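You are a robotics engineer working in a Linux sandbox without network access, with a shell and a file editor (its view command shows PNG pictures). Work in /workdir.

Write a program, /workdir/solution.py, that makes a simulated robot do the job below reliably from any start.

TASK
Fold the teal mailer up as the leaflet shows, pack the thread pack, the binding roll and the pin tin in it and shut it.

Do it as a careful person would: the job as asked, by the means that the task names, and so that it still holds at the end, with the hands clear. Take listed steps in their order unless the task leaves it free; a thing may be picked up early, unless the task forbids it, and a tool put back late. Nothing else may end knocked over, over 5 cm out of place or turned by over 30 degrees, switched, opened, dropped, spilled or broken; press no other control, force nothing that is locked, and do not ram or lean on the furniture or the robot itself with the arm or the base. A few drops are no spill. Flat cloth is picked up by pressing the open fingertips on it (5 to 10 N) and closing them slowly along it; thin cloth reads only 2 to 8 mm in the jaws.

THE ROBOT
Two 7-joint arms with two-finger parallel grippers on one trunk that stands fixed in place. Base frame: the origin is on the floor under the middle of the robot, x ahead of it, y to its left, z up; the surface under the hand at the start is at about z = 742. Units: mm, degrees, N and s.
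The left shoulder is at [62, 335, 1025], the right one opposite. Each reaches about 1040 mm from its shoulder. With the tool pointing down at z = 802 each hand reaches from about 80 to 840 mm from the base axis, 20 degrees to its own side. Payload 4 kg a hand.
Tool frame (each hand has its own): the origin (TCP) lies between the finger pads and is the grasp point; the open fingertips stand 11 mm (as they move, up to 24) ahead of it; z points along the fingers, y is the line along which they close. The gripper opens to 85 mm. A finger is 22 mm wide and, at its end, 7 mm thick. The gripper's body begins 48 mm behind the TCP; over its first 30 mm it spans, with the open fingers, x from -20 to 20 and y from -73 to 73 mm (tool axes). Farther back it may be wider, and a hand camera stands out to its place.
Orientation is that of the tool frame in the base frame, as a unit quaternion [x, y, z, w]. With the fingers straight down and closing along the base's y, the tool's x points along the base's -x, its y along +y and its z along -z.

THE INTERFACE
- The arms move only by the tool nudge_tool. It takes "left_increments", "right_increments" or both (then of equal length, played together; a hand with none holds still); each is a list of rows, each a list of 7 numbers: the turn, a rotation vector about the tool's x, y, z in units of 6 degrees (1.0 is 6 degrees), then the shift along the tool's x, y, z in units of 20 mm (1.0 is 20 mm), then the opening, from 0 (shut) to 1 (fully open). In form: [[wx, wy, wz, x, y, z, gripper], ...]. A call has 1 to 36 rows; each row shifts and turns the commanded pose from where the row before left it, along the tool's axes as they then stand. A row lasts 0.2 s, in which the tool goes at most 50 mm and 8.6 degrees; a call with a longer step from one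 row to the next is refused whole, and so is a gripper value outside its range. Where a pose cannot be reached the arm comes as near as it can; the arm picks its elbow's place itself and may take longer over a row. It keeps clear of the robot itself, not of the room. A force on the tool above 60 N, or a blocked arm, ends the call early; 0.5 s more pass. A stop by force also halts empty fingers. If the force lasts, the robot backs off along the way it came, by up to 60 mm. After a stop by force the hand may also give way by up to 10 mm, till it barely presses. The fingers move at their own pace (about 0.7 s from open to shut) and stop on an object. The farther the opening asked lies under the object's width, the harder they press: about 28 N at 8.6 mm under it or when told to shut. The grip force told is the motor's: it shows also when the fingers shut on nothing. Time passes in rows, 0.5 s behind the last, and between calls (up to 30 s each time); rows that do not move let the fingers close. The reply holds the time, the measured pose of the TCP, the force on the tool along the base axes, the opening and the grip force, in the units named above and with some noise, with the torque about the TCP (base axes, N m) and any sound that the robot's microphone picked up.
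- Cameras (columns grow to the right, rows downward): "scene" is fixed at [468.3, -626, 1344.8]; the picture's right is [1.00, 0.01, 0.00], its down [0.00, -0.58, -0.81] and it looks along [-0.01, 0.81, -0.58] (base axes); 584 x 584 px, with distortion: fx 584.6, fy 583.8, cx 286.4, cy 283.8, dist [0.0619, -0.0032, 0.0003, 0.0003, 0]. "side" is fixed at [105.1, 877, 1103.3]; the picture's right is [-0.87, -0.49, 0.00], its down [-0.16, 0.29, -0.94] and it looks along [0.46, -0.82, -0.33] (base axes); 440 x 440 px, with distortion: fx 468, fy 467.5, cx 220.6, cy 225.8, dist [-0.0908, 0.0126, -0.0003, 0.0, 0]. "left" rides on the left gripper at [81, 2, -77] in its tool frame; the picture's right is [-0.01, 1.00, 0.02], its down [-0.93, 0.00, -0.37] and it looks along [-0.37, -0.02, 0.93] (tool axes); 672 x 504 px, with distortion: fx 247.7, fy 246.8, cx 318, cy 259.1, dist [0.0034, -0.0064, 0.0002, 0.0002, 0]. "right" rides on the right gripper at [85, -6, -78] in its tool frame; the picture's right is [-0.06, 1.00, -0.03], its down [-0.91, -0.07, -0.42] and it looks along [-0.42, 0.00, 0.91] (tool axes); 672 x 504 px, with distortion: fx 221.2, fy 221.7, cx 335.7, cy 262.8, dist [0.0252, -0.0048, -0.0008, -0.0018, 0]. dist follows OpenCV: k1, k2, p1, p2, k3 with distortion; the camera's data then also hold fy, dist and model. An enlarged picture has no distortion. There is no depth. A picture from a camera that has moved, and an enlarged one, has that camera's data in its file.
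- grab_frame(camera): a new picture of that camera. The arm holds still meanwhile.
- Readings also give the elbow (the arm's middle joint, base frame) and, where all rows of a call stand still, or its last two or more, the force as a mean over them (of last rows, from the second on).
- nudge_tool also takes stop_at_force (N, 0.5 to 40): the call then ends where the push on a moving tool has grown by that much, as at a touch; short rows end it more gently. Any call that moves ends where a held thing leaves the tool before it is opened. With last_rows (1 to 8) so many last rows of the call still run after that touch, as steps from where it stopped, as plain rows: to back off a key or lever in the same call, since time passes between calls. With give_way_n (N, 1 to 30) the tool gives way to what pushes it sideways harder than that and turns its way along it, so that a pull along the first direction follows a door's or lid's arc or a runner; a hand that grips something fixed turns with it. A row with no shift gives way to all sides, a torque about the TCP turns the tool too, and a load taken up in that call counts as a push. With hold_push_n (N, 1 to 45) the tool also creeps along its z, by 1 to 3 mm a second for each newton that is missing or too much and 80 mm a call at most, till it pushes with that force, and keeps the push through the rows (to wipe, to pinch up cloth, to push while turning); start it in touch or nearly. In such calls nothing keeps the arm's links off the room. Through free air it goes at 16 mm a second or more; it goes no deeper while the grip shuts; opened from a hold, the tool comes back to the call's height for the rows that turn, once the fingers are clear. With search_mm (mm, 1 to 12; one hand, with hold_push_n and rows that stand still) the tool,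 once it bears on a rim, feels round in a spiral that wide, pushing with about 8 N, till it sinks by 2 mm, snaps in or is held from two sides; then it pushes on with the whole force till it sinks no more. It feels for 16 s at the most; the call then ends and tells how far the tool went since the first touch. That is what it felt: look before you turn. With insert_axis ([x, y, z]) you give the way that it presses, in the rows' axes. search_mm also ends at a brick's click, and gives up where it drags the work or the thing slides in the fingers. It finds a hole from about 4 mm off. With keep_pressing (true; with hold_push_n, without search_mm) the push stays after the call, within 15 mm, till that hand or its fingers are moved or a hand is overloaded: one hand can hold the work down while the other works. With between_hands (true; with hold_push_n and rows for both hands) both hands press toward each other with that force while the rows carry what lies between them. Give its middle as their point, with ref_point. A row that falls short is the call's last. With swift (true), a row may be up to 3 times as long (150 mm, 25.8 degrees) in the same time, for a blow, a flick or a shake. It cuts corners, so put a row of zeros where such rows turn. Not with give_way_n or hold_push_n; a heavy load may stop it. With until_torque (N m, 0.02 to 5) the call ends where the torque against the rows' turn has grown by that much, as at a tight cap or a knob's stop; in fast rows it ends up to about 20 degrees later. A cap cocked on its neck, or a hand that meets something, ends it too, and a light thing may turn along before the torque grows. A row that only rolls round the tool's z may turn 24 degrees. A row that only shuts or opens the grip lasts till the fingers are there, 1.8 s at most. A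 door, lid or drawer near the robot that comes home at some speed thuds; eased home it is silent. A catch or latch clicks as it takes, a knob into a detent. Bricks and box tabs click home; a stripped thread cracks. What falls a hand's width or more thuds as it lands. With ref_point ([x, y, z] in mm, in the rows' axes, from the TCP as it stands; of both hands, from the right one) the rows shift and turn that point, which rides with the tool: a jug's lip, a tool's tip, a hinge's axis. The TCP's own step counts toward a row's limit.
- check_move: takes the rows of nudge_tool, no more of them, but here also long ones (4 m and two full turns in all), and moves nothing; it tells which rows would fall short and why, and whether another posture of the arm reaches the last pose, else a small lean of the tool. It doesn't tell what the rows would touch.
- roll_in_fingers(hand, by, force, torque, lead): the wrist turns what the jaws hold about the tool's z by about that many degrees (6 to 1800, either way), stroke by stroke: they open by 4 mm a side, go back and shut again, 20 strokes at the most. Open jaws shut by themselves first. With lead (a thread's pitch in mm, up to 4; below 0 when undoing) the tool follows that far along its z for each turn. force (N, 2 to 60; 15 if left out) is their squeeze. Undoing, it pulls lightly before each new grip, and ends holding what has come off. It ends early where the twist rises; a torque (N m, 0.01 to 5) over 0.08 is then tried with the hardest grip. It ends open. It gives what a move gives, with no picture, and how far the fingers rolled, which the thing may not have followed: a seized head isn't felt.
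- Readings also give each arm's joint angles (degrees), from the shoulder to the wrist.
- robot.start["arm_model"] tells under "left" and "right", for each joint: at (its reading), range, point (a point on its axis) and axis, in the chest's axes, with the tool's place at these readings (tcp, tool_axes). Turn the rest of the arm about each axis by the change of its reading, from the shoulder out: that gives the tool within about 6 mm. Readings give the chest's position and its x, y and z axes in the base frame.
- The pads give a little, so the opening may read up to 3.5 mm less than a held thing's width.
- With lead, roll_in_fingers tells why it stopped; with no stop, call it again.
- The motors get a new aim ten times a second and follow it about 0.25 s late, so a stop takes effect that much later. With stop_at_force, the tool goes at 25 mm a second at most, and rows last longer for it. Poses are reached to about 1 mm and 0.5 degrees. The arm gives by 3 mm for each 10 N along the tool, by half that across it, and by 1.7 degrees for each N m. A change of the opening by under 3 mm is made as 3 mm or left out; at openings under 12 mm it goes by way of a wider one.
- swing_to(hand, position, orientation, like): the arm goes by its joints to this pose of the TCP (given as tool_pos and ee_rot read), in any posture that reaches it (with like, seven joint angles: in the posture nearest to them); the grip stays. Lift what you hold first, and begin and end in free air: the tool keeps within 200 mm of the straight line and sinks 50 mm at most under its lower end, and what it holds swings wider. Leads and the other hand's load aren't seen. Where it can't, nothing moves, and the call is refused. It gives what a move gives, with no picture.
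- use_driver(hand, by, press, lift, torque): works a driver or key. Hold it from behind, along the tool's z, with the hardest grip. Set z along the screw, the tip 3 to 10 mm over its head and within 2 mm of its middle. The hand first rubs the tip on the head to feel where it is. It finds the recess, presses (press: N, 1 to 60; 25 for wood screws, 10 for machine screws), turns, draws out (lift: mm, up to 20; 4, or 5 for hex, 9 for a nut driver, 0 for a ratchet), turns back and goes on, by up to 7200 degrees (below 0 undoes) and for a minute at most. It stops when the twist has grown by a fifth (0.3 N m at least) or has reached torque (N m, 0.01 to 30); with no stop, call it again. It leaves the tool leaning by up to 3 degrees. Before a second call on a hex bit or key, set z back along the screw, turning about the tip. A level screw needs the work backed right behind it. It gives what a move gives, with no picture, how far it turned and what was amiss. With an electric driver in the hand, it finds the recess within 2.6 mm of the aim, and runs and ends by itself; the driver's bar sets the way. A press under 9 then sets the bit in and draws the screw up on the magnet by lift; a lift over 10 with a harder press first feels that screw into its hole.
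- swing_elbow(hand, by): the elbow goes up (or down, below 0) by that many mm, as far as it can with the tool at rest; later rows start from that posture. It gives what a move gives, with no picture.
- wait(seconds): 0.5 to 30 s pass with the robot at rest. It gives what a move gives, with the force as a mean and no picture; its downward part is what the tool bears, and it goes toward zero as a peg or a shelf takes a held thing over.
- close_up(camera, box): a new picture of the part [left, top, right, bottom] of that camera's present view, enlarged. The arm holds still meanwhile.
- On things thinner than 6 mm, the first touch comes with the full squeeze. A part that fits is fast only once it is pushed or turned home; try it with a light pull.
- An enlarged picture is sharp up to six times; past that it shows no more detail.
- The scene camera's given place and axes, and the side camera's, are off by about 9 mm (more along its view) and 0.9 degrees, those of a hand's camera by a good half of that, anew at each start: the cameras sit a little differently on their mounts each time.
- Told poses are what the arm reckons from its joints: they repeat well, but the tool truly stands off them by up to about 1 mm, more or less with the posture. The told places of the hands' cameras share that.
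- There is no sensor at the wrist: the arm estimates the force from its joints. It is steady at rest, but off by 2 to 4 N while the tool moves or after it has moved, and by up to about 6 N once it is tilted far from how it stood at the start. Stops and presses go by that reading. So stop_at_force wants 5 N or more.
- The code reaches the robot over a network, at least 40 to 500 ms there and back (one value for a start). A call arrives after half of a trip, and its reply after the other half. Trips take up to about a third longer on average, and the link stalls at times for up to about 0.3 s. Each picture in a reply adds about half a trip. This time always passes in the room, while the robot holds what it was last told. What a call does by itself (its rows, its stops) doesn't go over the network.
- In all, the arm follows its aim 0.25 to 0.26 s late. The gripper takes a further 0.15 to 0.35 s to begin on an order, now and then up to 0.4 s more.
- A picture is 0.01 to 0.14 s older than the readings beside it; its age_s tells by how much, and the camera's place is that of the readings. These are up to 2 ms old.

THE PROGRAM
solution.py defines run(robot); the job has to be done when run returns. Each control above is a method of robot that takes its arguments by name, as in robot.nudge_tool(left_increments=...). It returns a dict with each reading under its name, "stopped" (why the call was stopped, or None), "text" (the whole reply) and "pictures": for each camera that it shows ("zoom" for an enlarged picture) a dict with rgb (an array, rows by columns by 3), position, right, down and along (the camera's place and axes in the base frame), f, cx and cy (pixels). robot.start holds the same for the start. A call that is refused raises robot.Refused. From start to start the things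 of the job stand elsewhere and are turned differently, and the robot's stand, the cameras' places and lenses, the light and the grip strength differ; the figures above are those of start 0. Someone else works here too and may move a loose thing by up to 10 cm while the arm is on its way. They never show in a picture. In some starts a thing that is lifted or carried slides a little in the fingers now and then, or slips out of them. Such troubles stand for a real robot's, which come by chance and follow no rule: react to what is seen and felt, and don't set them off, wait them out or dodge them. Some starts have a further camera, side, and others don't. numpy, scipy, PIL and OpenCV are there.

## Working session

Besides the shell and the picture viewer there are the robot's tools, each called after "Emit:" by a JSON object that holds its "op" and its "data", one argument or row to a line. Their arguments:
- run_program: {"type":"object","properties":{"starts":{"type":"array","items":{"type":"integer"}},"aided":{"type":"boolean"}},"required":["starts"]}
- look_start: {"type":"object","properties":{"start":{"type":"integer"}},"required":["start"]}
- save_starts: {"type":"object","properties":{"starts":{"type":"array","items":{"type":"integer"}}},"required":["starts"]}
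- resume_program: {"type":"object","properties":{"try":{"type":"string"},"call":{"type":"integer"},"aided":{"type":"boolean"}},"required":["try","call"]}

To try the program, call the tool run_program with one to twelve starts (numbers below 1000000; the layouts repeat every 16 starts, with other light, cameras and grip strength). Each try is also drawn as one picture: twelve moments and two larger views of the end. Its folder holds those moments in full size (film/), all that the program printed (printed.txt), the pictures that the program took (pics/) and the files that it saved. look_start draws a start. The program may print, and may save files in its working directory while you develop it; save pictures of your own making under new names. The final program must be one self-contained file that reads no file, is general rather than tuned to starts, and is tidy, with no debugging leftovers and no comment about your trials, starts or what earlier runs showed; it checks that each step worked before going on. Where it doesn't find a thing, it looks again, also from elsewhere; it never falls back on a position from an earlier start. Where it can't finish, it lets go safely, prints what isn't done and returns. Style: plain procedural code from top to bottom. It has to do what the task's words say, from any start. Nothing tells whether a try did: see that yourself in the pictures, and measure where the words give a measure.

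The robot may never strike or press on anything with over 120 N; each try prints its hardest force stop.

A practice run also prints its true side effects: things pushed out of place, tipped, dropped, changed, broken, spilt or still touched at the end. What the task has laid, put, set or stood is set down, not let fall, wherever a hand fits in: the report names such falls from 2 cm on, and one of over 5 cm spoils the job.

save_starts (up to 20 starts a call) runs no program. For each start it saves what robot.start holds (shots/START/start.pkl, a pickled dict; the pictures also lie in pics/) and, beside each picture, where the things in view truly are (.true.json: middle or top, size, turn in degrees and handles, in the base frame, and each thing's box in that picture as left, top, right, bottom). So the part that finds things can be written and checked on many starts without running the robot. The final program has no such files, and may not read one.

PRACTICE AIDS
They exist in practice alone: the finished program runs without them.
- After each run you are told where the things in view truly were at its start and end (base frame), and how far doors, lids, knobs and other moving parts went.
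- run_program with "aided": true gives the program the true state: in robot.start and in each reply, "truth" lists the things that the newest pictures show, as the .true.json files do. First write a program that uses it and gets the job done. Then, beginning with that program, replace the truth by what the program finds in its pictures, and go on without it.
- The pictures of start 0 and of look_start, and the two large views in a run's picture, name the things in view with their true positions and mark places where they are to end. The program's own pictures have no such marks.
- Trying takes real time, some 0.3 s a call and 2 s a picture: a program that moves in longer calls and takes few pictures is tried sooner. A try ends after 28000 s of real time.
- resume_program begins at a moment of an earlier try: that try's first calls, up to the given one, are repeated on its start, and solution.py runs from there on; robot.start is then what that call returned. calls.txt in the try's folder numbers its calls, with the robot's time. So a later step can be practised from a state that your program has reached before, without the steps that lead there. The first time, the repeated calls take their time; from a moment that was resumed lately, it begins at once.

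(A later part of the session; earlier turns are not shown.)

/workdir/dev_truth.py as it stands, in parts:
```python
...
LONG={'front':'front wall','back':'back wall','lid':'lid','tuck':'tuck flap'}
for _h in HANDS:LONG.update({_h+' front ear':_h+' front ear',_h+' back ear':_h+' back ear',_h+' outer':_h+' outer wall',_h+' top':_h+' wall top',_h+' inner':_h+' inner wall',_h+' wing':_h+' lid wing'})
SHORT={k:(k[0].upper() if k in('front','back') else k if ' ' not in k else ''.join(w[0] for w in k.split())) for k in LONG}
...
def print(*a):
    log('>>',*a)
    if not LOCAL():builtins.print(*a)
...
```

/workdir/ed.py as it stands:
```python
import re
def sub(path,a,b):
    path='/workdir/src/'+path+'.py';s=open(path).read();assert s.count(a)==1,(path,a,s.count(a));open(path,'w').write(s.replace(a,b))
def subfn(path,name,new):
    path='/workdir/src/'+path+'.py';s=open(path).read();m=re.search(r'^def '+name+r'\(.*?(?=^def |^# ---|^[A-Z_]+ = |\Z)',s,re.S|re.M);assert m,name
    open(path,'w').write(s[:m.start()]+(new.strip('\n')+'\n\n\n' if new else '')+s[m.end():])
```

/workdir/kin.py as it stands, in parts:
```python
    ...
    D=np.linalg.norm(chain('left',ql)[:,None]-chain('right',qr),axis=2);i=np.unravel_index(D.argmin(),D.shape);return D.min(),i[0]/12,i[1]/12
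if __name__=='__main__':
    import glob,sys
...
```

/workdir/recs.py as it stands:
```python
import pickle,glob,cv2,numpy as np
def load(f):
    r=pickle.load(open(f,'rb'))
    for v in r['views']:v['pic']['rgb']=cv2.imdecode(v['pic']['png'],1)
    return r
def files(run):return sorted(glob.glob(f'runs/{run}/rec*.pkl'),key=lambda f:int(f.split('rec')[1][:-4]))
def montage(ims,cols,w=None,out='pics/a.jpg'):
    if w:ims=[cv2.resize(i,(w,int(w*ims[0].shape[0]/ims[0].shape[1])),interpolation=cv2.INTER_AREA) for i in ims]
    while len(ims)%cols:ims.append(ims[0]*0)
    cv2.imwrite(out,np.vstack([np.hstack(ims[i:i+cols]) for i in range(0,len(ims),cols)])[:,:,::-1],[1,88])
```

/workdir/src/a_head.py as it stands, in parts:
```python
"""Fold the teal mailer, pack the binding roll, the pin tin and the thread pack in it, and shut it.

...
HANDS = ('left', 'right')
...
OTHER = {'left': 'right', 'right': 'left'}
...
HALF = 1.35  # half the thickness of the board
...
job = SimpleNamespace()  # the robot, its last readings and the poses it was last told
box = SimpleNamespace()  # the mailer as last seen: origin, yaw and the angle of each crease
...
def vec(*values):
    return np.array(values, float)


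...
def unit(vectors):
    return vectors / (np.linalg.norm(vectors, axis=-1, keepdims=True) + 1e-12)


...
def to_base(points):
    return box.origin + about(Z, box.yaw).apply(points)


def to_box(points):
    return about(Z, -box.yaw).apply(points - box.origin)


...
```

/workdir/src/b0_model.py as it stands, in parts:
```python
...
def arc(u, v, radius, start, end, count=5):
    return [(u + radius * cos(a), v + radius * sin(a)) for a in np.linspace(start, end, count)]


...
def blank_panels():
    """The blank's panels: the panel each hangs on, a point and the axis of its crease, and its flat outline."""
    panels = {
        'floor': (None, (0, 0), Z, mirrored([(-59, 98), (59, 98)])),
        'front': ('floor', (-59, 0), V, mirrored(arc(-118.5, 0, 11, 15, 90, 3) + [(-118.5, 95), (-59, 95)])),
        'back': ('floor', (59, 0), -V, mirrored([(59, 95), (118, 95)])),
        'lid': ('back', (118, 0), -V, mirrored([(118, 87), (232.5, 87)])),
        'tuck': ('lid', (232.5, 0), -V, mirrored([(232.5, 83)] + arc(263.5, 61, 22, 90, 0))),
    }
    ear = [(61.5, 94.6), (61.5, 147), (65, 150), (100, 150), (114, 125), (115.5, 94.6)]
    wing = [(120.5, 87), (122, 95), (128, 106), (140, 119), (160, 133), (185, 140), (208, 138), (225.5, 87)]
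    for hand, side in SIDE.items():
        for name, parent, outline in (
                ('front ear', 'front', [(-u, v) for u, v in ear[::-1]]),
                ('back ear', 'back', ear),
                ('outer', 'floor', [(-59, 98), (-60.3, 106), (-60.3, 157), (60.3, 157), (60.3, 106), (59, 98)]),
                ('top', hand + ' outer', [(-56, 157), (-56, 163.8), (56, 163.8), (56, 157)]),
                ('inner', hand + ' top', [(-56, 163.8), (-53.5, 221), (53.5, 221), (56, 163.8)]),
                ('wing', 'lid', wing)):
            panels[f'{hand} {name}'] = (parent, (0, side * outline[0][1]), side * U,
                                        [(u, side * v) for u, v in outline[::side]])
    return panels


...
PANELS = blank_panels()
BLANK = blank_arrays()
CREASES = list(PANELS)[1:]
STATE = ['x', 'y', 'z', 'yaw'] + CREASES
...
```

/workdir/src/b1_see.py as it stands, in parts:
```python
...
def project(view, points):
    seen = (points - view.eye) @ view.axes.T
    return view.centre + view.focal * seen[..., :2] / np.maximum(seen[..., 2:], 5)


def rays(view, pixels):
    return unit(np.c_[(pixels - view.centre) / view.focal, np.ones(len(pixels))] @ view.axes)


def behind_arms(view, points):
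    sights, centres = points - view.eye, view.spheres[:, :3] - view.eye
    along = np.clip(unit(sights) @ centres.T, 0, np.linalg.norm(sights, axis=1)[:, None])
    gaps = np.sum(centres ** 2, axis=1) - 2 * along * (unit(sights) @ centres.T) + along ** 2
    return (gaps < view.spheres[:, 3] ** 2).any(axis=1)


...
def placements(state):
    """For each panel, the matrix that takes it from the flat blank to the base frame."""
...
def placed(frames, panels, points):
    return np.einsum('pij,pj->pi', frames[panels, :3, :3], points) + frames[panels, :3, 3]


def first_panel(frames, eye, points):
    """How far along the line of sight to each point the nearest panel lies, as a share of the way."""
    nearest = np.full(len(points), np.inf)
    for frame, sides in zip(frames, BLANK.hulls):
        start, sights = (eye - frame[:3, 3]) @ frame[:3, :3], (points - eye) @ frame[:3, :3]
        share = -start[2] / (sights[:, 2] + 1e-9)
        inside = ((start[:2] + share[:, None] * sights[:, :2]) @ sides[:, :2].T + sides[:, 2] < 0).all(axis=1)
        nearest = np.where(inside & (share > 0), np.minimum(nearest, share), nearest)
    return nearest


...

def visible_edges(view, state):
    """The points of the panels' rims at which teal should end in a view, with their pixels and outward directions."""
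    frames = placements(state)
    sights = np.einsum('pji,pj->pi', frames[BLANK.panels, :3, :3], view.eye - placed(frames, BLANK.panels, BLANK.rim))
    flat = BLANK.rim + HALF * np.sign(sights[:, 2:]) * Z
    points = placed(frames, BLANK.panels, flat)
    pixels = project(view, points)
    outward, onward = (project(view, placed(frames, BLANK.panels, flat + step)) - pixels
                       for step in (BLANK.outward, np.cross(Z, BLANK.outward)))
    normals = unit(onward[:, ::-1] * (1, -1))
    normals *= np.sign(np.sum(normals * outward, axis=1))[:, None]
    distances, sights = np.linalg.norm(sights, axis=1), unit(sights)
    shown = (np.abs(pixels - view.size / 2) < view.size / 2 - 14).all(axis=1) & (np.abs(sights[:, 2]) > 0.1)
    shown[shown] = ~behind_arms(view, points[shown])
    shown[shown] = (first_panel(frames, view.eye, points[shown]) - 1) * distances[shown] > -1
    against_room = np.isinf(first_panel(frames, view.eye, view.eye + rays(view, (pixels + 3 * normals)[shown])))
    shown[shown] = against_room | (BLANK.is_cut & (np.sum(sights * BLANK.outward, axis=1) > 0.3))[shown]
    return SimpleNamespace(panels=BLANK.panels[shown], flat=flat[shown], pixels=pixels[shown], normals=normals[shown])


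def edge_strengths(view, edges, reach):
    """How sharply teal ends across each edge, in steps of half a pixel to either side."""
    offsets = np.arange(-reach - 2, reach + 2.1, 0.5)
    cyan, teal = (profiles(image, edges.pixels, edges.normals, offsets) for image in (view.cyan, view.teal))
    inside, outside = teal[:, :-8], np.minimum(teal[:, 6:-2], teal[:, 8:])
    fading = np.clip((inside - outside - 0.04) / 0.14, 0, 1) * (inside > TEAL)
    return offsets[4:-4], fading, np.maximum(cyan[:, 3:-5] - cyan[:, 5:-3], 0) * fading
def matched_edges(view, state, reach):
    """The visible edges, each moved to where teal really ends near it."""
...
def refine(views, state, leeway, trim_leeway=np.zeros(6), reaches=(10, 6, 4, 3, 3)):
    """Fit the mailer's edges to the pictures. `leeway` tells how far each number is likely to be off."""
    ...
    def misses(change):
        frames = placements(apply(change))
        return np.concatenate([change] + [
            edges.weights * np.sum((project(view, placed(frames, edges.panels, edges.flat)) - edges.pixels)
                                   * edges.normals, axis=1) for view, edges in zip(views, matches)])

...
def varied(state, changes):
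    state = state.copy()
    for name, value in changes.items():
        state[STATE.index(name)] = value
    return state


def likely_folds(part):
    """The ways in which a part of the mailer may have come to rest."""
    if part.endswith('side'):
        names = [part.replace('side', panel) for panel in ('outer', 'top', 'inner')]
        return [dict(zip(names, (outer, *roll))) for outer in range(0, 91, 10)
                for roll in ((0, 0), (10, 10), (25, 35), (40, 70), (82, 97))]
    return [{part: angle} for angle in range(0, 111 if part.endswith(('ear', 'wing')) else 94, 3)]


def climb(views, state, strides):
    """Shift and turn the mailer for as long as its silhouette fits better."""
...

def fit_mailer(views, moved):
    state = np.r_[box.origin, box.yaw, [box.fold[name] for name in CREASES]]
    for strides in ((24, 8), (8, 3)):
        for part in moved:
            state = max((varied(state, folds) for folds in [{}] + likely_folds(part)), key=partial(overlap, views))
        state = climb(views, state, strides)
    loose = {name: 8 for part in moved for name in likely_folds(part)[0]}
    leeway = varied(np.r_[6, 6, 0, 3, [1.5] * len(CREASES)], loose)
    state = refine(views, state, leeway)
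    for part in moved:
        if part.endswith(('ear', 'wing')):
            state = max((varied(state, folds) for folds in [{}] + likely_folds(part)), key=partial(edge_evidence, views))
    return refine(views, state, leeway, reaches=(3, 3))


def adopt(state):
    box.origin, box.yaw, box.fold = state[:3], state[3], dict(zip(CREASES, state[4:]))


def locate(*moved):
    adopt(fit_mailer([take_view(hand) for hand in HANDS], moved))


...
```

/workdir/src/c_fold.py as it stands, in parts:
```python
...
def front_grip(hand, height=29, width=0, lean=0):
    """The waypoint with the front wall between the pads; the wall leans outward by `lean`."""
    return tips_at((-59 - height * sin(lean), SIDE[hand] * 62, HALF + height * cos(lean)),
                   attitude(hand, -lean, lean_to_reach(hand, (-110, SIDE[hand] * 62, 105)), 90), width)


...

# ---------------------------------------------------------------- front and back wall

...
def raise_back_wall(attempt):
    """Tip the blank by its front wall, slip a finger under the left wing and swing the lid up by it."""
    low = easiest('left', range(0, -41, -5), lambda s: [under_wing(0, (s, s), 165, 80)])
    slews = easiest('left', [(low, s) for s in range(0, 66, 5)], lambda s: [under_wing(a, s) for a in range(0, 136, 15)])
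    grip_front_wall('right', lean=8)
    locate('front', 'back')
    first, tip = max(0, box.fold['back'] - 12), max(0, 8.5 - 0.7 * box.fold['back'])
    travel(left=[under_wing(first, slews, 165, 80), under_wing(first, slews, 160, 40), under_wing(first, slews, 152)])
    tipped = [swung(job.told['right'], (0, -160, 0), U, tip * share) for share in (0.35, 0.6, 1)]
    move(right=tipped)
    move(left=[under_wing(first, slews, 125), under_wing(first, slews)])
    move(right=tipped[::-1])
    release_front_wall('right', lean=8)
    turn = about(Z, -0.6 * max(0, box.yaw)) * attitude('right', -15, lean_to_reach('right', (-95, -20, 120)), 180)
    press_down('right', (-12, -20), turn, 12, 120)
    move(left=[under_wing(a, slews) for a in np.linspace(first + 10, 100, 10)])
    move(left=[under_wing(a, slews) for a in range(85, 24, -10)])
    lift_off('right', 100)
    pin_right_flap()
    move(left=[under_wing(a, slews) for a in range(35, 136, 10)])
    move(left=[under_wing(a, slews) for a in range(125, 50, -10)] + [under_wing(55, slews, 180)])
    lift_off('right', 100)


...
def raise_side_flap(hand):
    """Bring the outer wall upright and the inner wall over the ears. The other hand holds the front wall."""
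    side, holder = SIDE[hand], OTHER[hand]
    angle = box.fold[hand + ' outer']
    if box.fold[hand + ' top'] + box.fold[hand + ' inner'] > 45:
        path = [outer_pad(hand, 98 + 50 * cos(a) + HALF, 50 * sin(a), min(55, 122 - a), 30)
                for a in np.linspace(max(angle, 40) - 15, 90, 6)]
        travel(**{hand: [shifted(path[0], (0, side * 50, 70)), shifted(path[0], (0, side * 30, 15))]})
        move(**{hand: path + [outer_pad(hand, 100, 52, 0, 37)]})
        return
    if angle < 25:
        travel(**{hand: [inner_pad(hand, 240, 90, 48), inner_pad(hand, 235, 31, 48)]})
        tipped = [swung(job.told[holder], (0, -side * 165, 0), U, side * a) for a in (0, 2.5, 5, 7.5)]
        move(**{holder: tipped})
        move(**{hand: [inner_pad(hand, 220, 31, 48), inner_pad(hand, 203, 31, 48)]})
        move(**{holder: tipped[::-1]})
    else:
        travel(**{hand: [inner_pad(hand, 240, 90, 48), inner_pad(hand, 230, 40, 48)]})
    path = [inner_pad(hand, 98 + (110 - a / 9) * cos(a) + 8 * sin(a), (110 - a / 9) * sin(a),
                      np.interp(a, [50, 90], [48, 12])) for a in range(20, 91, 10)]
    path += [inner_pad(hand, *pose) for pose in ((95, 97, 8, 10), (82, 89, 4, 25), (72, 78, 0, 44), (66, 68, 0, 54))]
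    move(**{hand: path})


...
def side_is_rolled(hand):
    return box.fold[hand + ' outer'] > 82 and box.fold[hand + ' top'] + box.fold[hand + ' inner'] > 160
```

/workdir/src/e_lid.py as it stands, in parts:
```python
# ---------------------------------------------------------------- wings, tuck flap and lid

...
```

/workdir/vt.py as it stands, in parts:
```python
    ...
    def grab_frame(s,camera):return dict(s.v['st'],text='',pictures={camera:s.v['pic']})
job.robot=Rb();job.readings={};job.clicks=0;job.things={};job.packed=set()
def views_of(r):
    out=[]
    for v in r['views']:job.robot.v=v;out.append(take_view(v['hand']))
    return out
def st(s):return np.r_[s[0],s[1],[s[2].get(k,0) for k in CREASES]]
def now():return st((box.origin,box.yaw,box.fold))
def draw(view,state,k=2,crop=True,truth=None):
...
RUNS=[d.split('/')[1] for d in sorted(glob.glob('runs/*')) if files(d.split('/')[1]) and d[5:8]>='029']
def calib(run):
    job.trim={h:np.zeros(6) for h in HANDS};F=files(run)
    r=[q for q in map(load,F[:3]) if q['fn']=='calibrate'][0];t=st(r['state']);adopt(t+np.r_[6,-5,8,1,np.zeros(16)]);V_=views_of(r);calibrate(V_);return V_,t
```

View /workdir/pics/a.jpg

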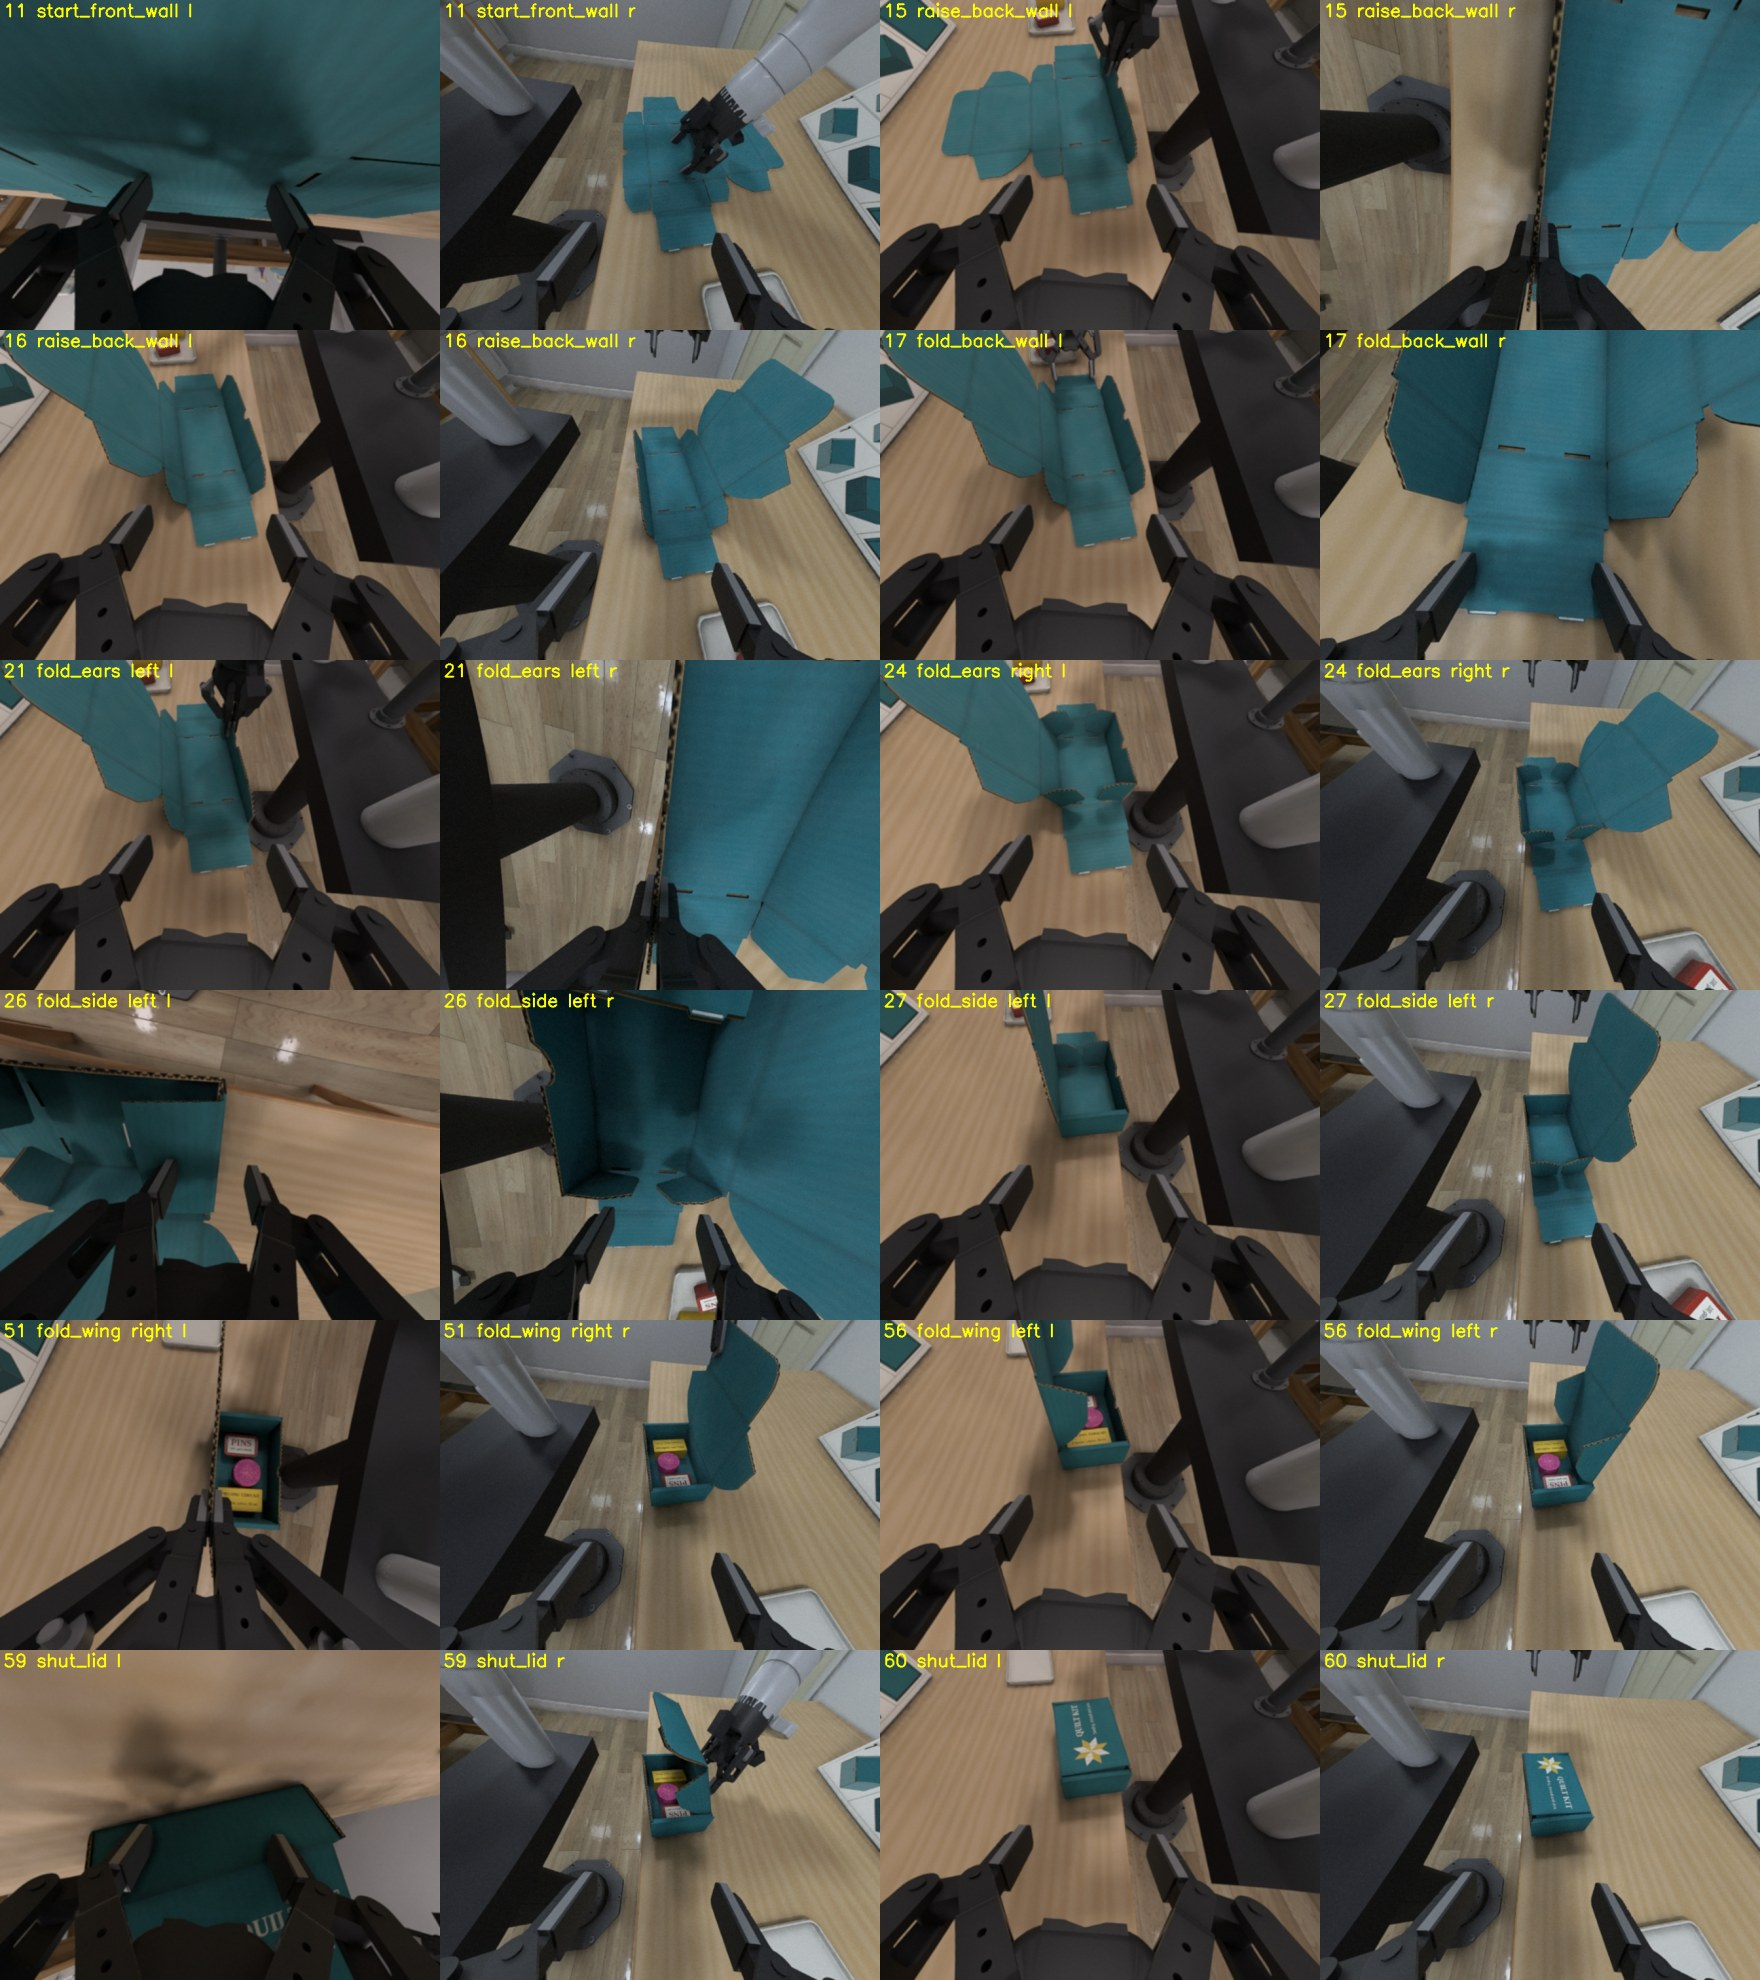

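```bash
cd /workdir && sed -i 's/job.clicks=0;job.things/job.clicks=0;job.told={h:(0,0,85) for h in HANDS};job.things/' vt.py && cat > t1.py <<'E'
from vt import *
E=[]
for run in RUNS:
    t0=time.time();V_,t=calib(run);m=[matched_edges(v,now(),3) for v in V_];d=np.concatenate([e.misses[e.weights>.5] for e in m]);E.append((now()-t)[:4])
    if len(sys.argv)>1:print(run[:3]+run[9:],E[-1],job.trim['left'],job.trim['right'],f'{np.median(d):.2f} {np.median(abs(d)):.2f} n{len(d)} {time.time()-t0:.1f}s')
np.set_printoptions(precision=2);print('mean',np.mean(E,0),'sd',np.std(E,0),'max',np.abs(E).max(0))
montage([draw(v,now()) for v in V_[2:6]],4,440)
E
python3 t1.py 1 | awk 'NR%2==1'
```

```text
02911 [ 0.5  0.2 -0.7 -0.1] [-4.2  4.4  7.   0.4 -0.4  0.2] [-2.4  3.  -0.6 -0.3 -0.2  0.1] -0.12 0.30 n1605 1.6s
0292 [-0.6 -0.1 -1.   0.1] [  3.6   0.5 -12.    0.2  -0.5  -0.4] [-3.6 -1.6 -5.2 -0.3  0.  -0.3] -0.25 0.34 n1638 1.4s
0296 [0.3 0.3 0.1 0.1] [-0.4 -0.1 -6.4 -0.1  0.1 -0.2] [ 3.2 -2.8  9.1 -0.2 -0.1  0.4] -0.07 0.23 n1612 1.4s
03119 [ 1.6 -1.  -0.2 -0.2] [-0.7  2.6 -5.6 -0.2 -0.3  0.1] [ 2.7 -1.8 -2.2  0.2  0.1 -0.5] -0.15 0.32 n1676 1.6s
03132 [ 0.5 -0.   0.3  0. ] [ 1.2 -0.9 -3.7 -0.4  0.  -0.2] [-1.4 -5.   6.8 -0.2 -0.5 -0.2] -0.06 0.24 n1686 1.6s
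03153 [ 0.2 -0.1 -0.6  0.2] [ 5.3  3.6 -4.5  0.2 -0.4 -0.2] [-2.4 -1.3 -7.5 -0.3  0.1  0.4] -0.20 0.42 n1598 1.6s
03527 [ 1.2 -0.4 -0.7 -0.2] [  3.6   3.3 -10.   -0.3  -0.   -0.3] [-1.5  0.9 -6.7  0.1  0.  -0.3] -0.13 0.33 n1678 1.4s
03553 [ 0.3 -0.1 -0.6  0.1] [ 5.2  3.6 -4.7  0.2 -0.4 -0.2] [-2.4 -1.4 -7.6 -0.3  0.1  0.3] -0.23 0.42 n1604 1.5s
036109 [ 1.3 -0.2  0.7  0.3] [ 1.8  5.8  1.2  0.1 -0.2  0.1] [-3.5 -3.5  3.5  0.3 -0.1  0.3] -0.16 0.34 n1720 1.4s
03667 [ 0.9 -0.5  0.4  0. ] [ 0.8 -0.7  3.  -0.   0.  -0.1] [-1.3 -0.7 12.1 -0.1  0.1 -0.2] -0.09 0.25 n1612 1.5s
03681 [-1.1 -0.3  1.  -0. ] [ 0.8  3.7 -1.4 -0.3  0.   0.4] [ 1.4 -4.6  5.4  0.   0.2 -0.2] -0.05 0.31 n1621 1.5s
044106 [ 1.   0.2 -0.9  0.3] [  6.2  -3.5 -15.1  -0.1   0.2  -0. ] [-1.7 -0.1 -2.7 -0.2 -0.3  0.1] -0.13 0.27 n1804 1.5s
044117 [-0.2 -0.3  1.2  0.2] [ 1.4 -0.4 10.1  0.3 -0.2 -0.6] [-3.8 -2.4 -3.3 -0.2 -0.4 -0.4] -0.09 0.41 n1499 1.7s
044126 [-0.5  0.1 -0.  -0.1] [ 1.2  3.9 11.3  0.2  0.1 -0.2] [ 2.1 -5.7 -0.2  0.1  0.2  0.1] -0.09 0.30 n1690 1.5s
045106 [ 1.   0.2 -0.8  0.3] [  6.2  -3.6 -15.2  -0.1   0.2   0. ] [-1.6 -0.1 -2.8 -0.2 -0.3  0.1] -0.12 0.26 n1804 1.5s
045120 [-0.3 -0.3 -0.7 -0.1] [-0.7  3.7 -9.8  0.5 -0.1  0.1] [ 1.   0.2  2.   0.5 -0.2  0.1] -0.25 0.32 n1506 1.5s
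mean [ 0.23 -0.1  -0.15  0.03] sd [0.63 0.38 0.55 0.18] max [1.57 0.96 1.22 0.4 ]
```

```bash
cd /workdir && python3 - <<'E'
from vt import *
import collections
A=collections.defaultdict(list)
for run in RUNS[::2]:
    V_,t=calib(run);s=now();fr=placements(s)
    for v in V_:
        e=matched_edges(v,s,4);r=rays(v,e.pixels);P=to_box(v.eye+r*((s[2]+2*HALF-v.eye[2])/r[:,2:]))
        for f,p,w,pn in zip(e.flat,P,e.weights,e.panels):
            if w>.8 and np.linalg.norm(to_base(f)-v.eye)<330:
                i=np.argmin(np.linalg.norm(BLANK.rim[:,:2]-f[:2],axis=1)+(BLANK.panels!=pn));A[(list(PANELS)[pn].replace('left ','').replace('right ',''),round(f[0]),round(abs(f[1])))].append((p-f)@BLANK.outward[i])
last=None
for k in sorted(A):
    if len(A[k])>15:
        if k[0]!=last:print('\n'+k[0],end=': ');last=k[0]
        print(f'{k[1]},{k[2]}:{np.median(A[k]):.1f}',end=' ')
E
```

```text
back: 115,95:1.1 118,92:0.2 
back ear: 62,98:-0.9 63,148:-1.3 68,150:-0.4 74,150:-0.2 80,150:-0.3 85,150:-0.3 91,150:-0.3 97,150:-0.3 101,148:-0.4 104,142:-0.4 107,138:-0.4 110,132:-0.4 113,128:-0.5 114,116:-0.2 114,122:-0.3 115,98:0.2 115,104:0.0 115,110:-0.0 
front: -118,14:-0.4 -118,21:-0.3 -118,27:-0.4 -118,34:-0.4 -118,40:-0.4 -118,47:-0.5 -118,53:-0.4 -118,59:-0.3 -118,66:-0.3 -118,72:-0.4 -118,79:-0.4 -118,85:-0.4 -118,92:-0.5 -117,10:-0.4 -115,95:1.1 
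front ear: -115,98:0.7 -115,104:0.5 -115,110:0.4 -114,116:0.3 -114,122:0.2 -113,128:-0.1 -110,132:-0.0 -107,138:0.0 -104,142:0.0 -101,148:-0.0 -97,150:-0.3 -91,150:-0.3 -85,150:-0.3 -80,150:-0.2 -74,150:-0.2 -68,150:-0.4 -63,148:-1.6 -62,98:-1.1 
inner: -56,167:0.2 -56,173:0.2 -55,180:0.2 -55,186:0.2 -55,192:0.1 -54,199:0.1 -54,205:-0.0 -54,211:-0.1 -54,218:-0.1 -50,221:-0.1 -43,221:0.3 -37,221:1.2 -30,221:1.1 -23,221:1.4 -17,221:0.0 -10,221:-0.0 -3,221:-0.1 3,221:-0.0 10,221:-0.0 17,221:0.0 23,221:1.3 30,221:1.1 37,221:1.2 43,221:0.2 50,221:-0.0 54,199:-0.4 54,205:-0.4 54,211:-0.5 54,218:-0.6 55,180:-0.2 55,186:-0.3 55,192:-0.3 56,167:-0.2 56,173:-0.2 
lid: 229,87:1.1 232,84:0.5 
outer: -60,154:0.3 -57,157:1.1 57,157:1.1 60,154:-0.2 
top: -56,160:0.3 56,160:-0.1 
tuck: 236,83:-0.5 242,83:-0.4 
wing: 121,89:-0.5 122,93:-0.4 124,98:0.1 126,103:0.4 130,108:0.1 134,112:0.3 138,117:-0.2 142,121:-0.3 148,124:-0.3 152,128:-0.3 158,131:-0.7 163,134:-0.3 169,136:0.9 176,137:-0.5 182,139:-2.2 188,140:-2.7 194,139:-2.3 199,139:-1.8 205,138:-1.4 209,135:-0.1 211,128:0.1 213,122:0.2 216,116:0.3 218,109:0.4 220,103:0.5 222,97:0.5 224,90:0.6 
```

```bash
cd /workdir && python3 - <<'E'
from ed import *
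sub('b0_model',"arc(-118.5, 0, 11, 15, 90, 3) + [(-118.5, 95)","arc(-118, 0, 11, 15, 90, 3) + [(-118, 95)")
sub('b0_model',"[(61.5, 94.6), (61.5, 147), (65, 150), (100, 150), (114, 125), (115.5, 94.6)]","[(62, 94.6), (62, 145), (66, 149.8), (100, 149.8), (114, 124.8), (116, 94.6)]")
sub('b0_model',"(160, 133), (185, 140), (208, 138), (225.5, 87)","(160, 132.6), (172, 136.8), (208.5, 136.8), (226, 87)")
E
python3 t1.py
cat > t2.py <<'E'
from vt import *
from multiprocessing import Pool
SH=['x','y','z','yaw']+[(k[0].upper() if k in('front','back') else k if ' ' not in k else ''.join(w[0] for w in k.split())) for k in CREASES]
LONG={'front':'front wall','back':'back wall','lid':'lid','tuck':'tuck flap'}
for _h in HANDS:LONG.update({_h+' front ear':_h+' front ear',_h+' back ear':_h+' back ear',_h+' outer':_h+' outer wall',_h+' top':_h+' wall top',_h+' inner':_h+' inner wall',_h+' wing':_h+' lid wing'})
def one(run):
    calib(run);out=[];S={}
    for n,f in enumerate(files(run),1):
        r=load(f)
        if r['fn']!='locate' or n<3:continue
        t=st(r['state']);args=[a for a in r['args'] if a in CREASES or a.endswith('side')]
        if run<'045':
            for k,d in zip(CREASES,(t-st(r['prior']))[4:]):
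                k=k.split()[0]+' side' if k.endswith(('outer','top','inner')) else k
                if abs(d)>10 and k not in args:args.append(k)
        t0=time.time();V_=views_of(r);p=now();s=fit_mailer(V_,args);S[n]=(p,s,t,args);adopt(s);e=s-t;e[2]=0
        q=fit_quality(V_,s) if 'fit_quality' in globals() else 0
        for i,k in enumerate(CREASES):
            if r['age'].get('teal mailer '+LONG[k],9)>.6:e[4+i]=0
        for h in HANDS:
            i=STATE.index(h+' top');e[i+1]=e[i]+e[i+1] if e[i] and e[i+1] else 0;e[i]=0
        tol=np.array([2.2,2.2,9,1]+[2.5 if k in('front','back','lid') else 4 if not k.endswith('inner') else 8 for k in CREASES])
        tilt=r['T']['teal mailer'].get('tilt',0)
        out.append((run[:3]+'_'+run[9:],n,r['stage'],e,abs(e)>tol,t,time.time()-t0,tilt,q))
        if (abs(e)>3*tol).any():adopt(np.r_[t[:2],s[2],t[3:]])
    pickle.dump((dict(job.trim),S),open(f'/tmp/{run}.pk','wb'))
    return out
if __name__=='__main__':
    R=[r for r in RUNS if re.search(sys.argv[1],r)];O=sum(Pool(2).map(one,R,1),[])
    for run,n,stage,e,bad,t,dt,tilt,q in O:
        if bad.any():print(run,n,stage.replace('fold_','')[:14],*[f'{SH[i]}{"" if i<4 else round(t[i])}{e[i]:+.1f}' for i in np.flatnonzero(bad)],f'tilt{tilt}'*(tilt>1),f'q{q:.2f}'*(q>0))
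    print(len(O),'bad',sum(o[4].any() for o in O),'time',np.mean([o[6] for o in O]).round(2),'rms',dict(zip(SH,np.sqrt(np.mean([np.minimum(o[3]**2,100) for o in O],0)).round(1).tolist())))
    print('lowq',[(o[0],o[1],round(float(o[8]),2)) for o in sorted(O,key=lambda o:o[8])[:8] if o[8]])
E
cat > t3.py <<'E'
from vt import *
ims=[]
for a in sys.argv[1:]:
    run,n=a.split(':');run=run.replace('_','_start');job.trim,S=pickle.load(open(f'/tmp/{run}.pk','rb'))
    for k in n.split(','):
        tr=k[-1]=='t';k=int(k.rstrip('t'));p,s,t,args=S[k];adopt(s);ims+=[cv2.resize(draw(v,t if tr else s,3),(600,600)) for v in views_of(load(files(run)[k-1]))]
montage(ims,4 if len(ims)>2 else 2,440 if len(ims)>2 else 600)
E
python3 t2.py '045_start(97|106|112)|036_start109'
```

```text
mean [ 0.11 -0.11 -0.23  0.02] sd [0.62 0.38 0.53 0.18] max [1.48 0.98 1.17 0.39]
036_109 19 ears right F90+11.7  
036_109 21 side right F90-3.8  
036_109 22 side right rfe90-6.5 ri101-23.5  
036_109 23 side left rfe90-6.5 rbe90-5.3 ri101-23.2  
036_109 24 side left lfe90-4.1 lbe90-5.2 li96-31.9 rfe90-5.7 ri101-24.3  
036_109 34 pack pin tin lbe90-4.1  
036_109 39 pack binding r lfe90-4.3 lbe90-5.5  
036_109 40 wing right lid0+3.0 lbe90-6.0 li96-8.8  
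036_109 41 wing right lfe90-4.8 lbe90-5.8 lo90-4.8 li96-11.9 ri101-8.4  
036_109 42 wing right lbe90-6.1 li96-13.8  
036_109 43 wing right lfe90-5.0 lbe90-5.6 li96-17.0 ri101-10.5  
036_109 44 wing left lbe90-6.0 li96-18.3 ri101-12.4  
036_109 45 wing left lfe90-4.7 lbe90-5.7 li96-20.4 ro90-4.2 ri101-13.8  
036_109 46 wing left lid0+2.6 lbe90-7.0 li96-21.8 ri101-13.8  
036_109 47 wing left lfe90-4.8 lbe90-6.3 li96-24.1 rfe90-4.6 ri101-15.3  
036_109 51 shut_lid lfe90-4.7  
036_109 53 shut_lid lfe90-5.0  
036_109 55 shut_lid lfe90-5.5  
036_109 56 press_lid lfe90-5.2 li96-9.9  
045_106 13 raise_back_wal F82+8.2  
045_106 21 ears right F90+6.7  
045_106 24 side left lfe90-4.0 lbe98-13.1 lo90-91.5 li40-85.0  
045_106 25 side left lbe90+8.4 li99-34.7  
045_106 28 side right rfe90-5.2 ri99-36.4  
045_106 39 pack pin tin lfe90-4.2  
045_106 44 pack binding r lfe90-4.3 li98-9.0 rfe90-5.1  
045_106 45 wing right li98-10.9 rfe90-6.2  
045_106 46 wing right lfe90-4.7 li98-13.5 rfe90-5.6 ri99-9.6  
045_106 47 wing right li98-15.8 rfe90-5.7  
045_106 48 wing right lfe90-4.4 lbe90-4.4 li98-18.5 rfe90-5.5 ri99-11.4  
045_106 49 wing left lbe90-6.2 li98-19.9 rbe90-4.8 ri99-13.8  
045_106 50 wing left lfe90-4.7 lbe90-5.1 li98-20.7 rfe90-5.6 ri99-16.6  
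045_106 51 wing left lbe90-6.6 li98-22.2 rbe90-5.1 ri99-16.8  
045_106 52 wing left lfe90-4.6 lbe90-5.3 li98-23.1 rfe90-5.3 ro90-4.9 ri99-18.1  
045_106 53 tuck lbe90-5.3 li98-23.1 rbe90-5.8 ri99-18.2  
045_106 54 tuck lfe90-5.0 lbe90-4.7 li98-24.2 rfe90-4.6 ri99-18.3  
045_112 19 ears right F90+6.4  
045_112 22 side left lbe98-11.4 lo90-91.1 li42-86.8  
045_112 23 side left lbe90+8.2  
045_112 24 press_tabs lef lbe90+8.2  
045_112 25 side right lbe90+8.2  
045_112 26 side right x+2.4 lbe90+8.2 rfe90-6.1 ri98-31.5  
045_112 32 pack thread pa x+2.2  
045_112 37 pack pin tin lfe90-4.4 rfe90-4.6 ri98-8.1  
045_112 42 pack binding r lfe90-5.0 rfe90-6.4 ri98-10.2  
045_112 43 wing right rfe90-7.4  
045_112 44 wing right x+2.2 lfe90-5.4 rfe90-7.2 ri98-12.1  
045_112 45 wing right x+2.5 rfe90-7.5  
045_112 46 wing right x+3.0 lfe90-5.4 rfe90-7.2 ri98-14.1  
045_112 47 wing left lbe90-5.2 rbe90-5.0 ri98-16.5  
045_112 48 wing left lfe90-5.0 lbe90-5.3 rfe90-6.1 ri98-18.9  
045_112 49 tuck lbe90-5.3 rbe90-5.7 ri98-19.1  
045_112 50 tuck lfe90-4.9 lbe90-4.4 rfe90-4.7 ri98-19.1  
045_112 51 shut_lid lbe90-4.4 rbe90-5.3 ri98-19.3  
045_112 52 shut_lid lfe90-5.1 lbe90-4.4 rfe90-6.2 ri98-20.6  
045_112 53 press_lid lfe90-5.7 lbe90-4.9 rfe90-6.8 ri98-22.7  
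045_97 23 ears right x+2.6 B63+2.7 lid-1-2.7  
045_97 26 side left lfe91-4.9 lbe98-14.5 lo91-91.2 li39-85.8  
045_97 27 side left lbe90+8.1 li98-34.7  
045_97 29 side right F90-3.1  
045_97 30 side right lbe90-4.7 rfe90-5.0  
045_97 31 press_tabs rig lfe90-4.2 lbe90-5.7 rfe90-5.1  
045_97 35 pack thread pa lfe90-5.0 lbe90-5.9 li96-8.6 rfe90-4.8  
045_97 40 pack thread pa lfe90-4.8 lbe90-5.8 li96-10.6 rfe90-4.6  
045_97 45 pack pin tin lfe90-4.8 lbe90-5.8 li96-12.6 rfe90-4.3  
045_97 50 pack binding r lfe90-4.8 lbe90-6.1 li96-14.7 rfe90-4.4  
045_97 51 wing right lbe90-6.1 li96-17.7 rfe90-4.6  
045_97 52 wing right lfe90-4.5 lbe90-6.3 li96-19.0 rfe90-4.2  
045_97 53 wing right lbe90-6.3 li96-19.3 rfe90-4.9  
045_97 54 wing right lfe90-4.7 lbe90-6.3 li96-20.2 rfe90-4.8  
045_97 55 wing left lbe90-6.8 li96-22.3 rbe90-5.6  
045_97 56 wing left lfe90-5.3 lbe90-6.9 li96-23.8 rfe90-4.8  
045_97 57 tuck x+2.3 lbe90-6.9 li96-23.7 rbe90-5.5  
045_97 58 tuck lfe90-4.6 lbe90-5.6 li96-25.1 rfe90-4.5  
045_97 60 shut_lid F89+2.9  
156 bad 75 time 0.5 rms {'x': 1.0, 'y': 0.6, 'z': 0.0, 'yaw': 0.3, 'F': 1.6, 'B': 0.9, 'lid': 0.7, 'tuck': 0.3, 'lfe': 2.5, 'lbe': 3.7, 'lo': 2.1, 'lt': 0.0, 'li': 5.3, 'lw': 0.8, 'rfe': 2.8, 'rbe': 1.3, 'ro': 1.3, 'rt': 0.0, 'ri': 4.6, 'rw': 0.8}
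lowq []
```

```bash
cd /workdir && python3 - <<'E'
from ed import *
subfn('b1_see','visible_edges','''def visible_edges(view, state):
    """The points of the panels' rims at which teal should end in a view, with their pixels and outward directions.

    Teal ends where the room shows beside a panel, and on either side of the brown face of a cut rim.
    """
    frames = placements(state)
    panels, rim, outward, is_cut = (np.r_[each, each] for each in (BLANK.panels, BLANK.rim, BLANK.outward, BLANK.is_cut))
    is_near = np.arange(len(rim)) < len(BLANK.rim)
    sights = np.einsum('pji,pj->pi', frames[panels, :3, :3], view.eye - placed(frames, panels, rim))
    is_brown = is_cut & (np.sum(unit(sights) * outward, axis=1) > 0.3)
    face = (np.sign(sights[:, 2]) * np.where(is_near, 1, -1))[:, None] * Z
    flat = rim + HALF * face
    points = placed(frames, panels, flat)
    pixels = project(view, points)
    beyond, onward = (project(view, placed(frames, panels, flat + step)) - pixels
                      for step in (outward - face * is_brown[:, None], np.cross(Z, outward)))
    normals = unit(onward[:, ::-1] * (1, -1))
    normals *= np.sign(np.sum(normals * beyond, axis=1))[:, None]
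    shown = (is_near | is_brown) & (np.abs(pixels - view.size / 2) < view.size / 2 - 14).all(axis=1)
    shown[shown] = ~behind_arms(view, points[shown])
    shown[shown] = first_panel(frames, view.eye, (points + 1.5 * unit(view.eye - points))[shown], panels[shown]) > 1
    room_within, room_beyond = (np.isinf(first_panel(frames, view.eye, view.eye + rays(view, spots[shown])))
                                for spots in (pixels - 2.5 * normals, pixels + 2.5 * normals))
    shown[shown] = ~room_within & (room_beyond | is_brown[shown])
    return SimpleNamespace(panels=panels[shown], flat=flat[shown], pixels=pixels[shown], normals=normals[shown])
''')
subfn('b1_see','first_panel','''def first_panel(frames, eye, points, own=-1):
    """How far along the line of sight to each point the nearest panel but its own lies, as a share of the way."""
    nearest = np.full(len(points), np.inf)
    for panel, (frame, sides) in enumerate(zip(frames, BLANK.hulls)):
        start, sights = (eye - frame[:3, 3]) @ frame[:3, :3], (points - eye) @ frame[:3, :3]
        share = -start[2] / (sights[:, 2] + 1e-9)
        inside = ((start[:2] + share[:, None] * sights[:, :2]) @ sides[:, :2].T + sides[:, 2] < 0).all(axis=1)
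        nearest = np.where(inside & (share > 0) & (own != panel), np.minimum(nearest, share), nearest)
    return nearest
''')
subfn('b1_see','likely_folds','''def latched(hand):
    """The angles that a side wall fixes once its tabs are in their slots."""
    angles = {'front ear': 89.5, 'back ear': 89.5, 'outer': 89.6, 'top': 82, 'inner': 97}
    return {'front': 89.7, 'back': 90, **{f'{hand} {name}': angle for name, angle in angles.items()}}


def likely_folds(part):
    """The ways in which a part of the mailer may have come to rest."""
    if part.endswith('side'):
        names = [part.replace('side', panel) for panel in ('outer', 'top', 'inner')]
        return [dict(zip(names, (outer, *roll))) for outer in range(0, 91, 10)
                for roll in ((0, 0), (15, 15), (45, 40), (40, 70))] + [latched(part.split()[0])]
    return [{part: angle} for angle in range(0, 112 if part.endswith(('ear', 'wing')) else 94, 3)]
''')
subfn('b1_see','fit_mailer','''def fit_mailer(views, moved):
    """Fit the mailer to pictures: first its silhouette, trying all angles of the parts that moved, then its edges."""
    def best_fold(part, score):
        return max((varied(state, folds) for folds in [{}] + likely_folds(part)), key=partial(score, views))

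    state = np.r_[box.origin, box.yaw, [box.fold[name] for name in CREASES]]
    for strides in ((24, 8), (8, 3)):
        for part in moved:
            state = best_fold(part, overlap)
        state = climb(views, state, strides)
    adopt(state)
    fixed = {name: angle for hand in HANDS if side_is_rolled(hand) for name, angle in latched(hand).items()}
    loose = {name: 8 for part in moved for name in likely_folds(part)[0]}
    leeway = varied(np.r_[6, 6, 0, 3, [1.5] * len(CREASES)], {**loose, **dict.fromkeys(fixed, 0)})
    state = refine(views, varied(state, fixed), leeway)
    for part in moved:
        if part.endswith(('ear', 'wing')):
            state = best_fold(part, edge_evidence)
    return refine(views, state, leeway, reaches=(3, 3))
''')
sub('c_fold',"""    locate('front', 'back')
    first = vec(""","""    locate(OTHER[hand] + ' side', 'front', 'back')
    first = vec(""")
E
sed -i "s/if run<'045':/if run<'046':/" t2.py
python3 t1.py; python3 t2.py '045_start(97|106|112)|036_start109'
```

```text
mean [ 0.14 -0.11 -0.    0.02] sd [0.62 0.38 0.55 0.18] max [1.48 0.98 1.5  0.4 ]
036_109 19 ears right x+2.7  
036_109 22 side right ri101-101.2  
036_109 24 side left x+2.5 lfe90-5.1 lbe90-5.6 li96-74.6  
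036_109 29 pack thread pa x+2.4  
036_109 34 pack pin tin x+2.4  
036_109 39 pack binding r x+2.5  
036_109 40 wing right x+2.3  
036_109 41 wing right x+2.3  
036_109 42 wing right x+2.2  
036_109 45 wing left x+2.3  
036_109 46 wing left x+2.5  
036_109 47 wing left x+3.1  
036_109 48 tuck x+3.6  
036_109 50 shut_lid x+3.1 lid23+2.7  
036_109 54 shut_lid x+3.2  
045_106 24 side left lbe98-15.4 li40-44.1  
045_106 25 side left lbe90+8.6 li99-77.7  
045_106 28 side right ri99-76.5  
045_112 22 side left lbe98-11.3 li42-63.3  
045_112 23 side left lbe90+8.2 li98-97.5  
045_112 26 side right rfe90-5.4 ri98-75.7  
045_97 26 side left lfe91-4.7 lbe98-14.4 li39+9.2  
045_97 27 side left lbe90+8.4 li98-75.2  
045_97 29 side right x+2.2 yaw-1.0  
045_97 50 pack binding r x+2.3  
045_97 51 wing right x+2.8  
045_97 52 wing right x+2.4  
045_97 53 wing right x+2.8  
045_97 56 wing left x+2.6  
045_97 57 tuck x+2.4  
156 bad 30 time 0.53 rms {'x': 1.4, 'y': 0.7, 'z': 0.0, 'yaw': 0.3, 'F': 0.6, 'B': 0.6, 'lid': 0.6, 'tuck': 0.4, 'lfe': 0.9, 'lbe': 1.9, 'lo': 0.6, 'lt': 0.0, 'li': 2.2, 'lw': 1.1, 'rfe': 0.9, 'rbe': 0.5, 'ro': 0.5, 'rt': 0.0, 'ri': 1.6, 'rw': 0.7}
lowq []
```

```bash
cd /workdir && python3 t3.py 036_109:48,55 045_106:25,24
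```

```text
(no output)
```

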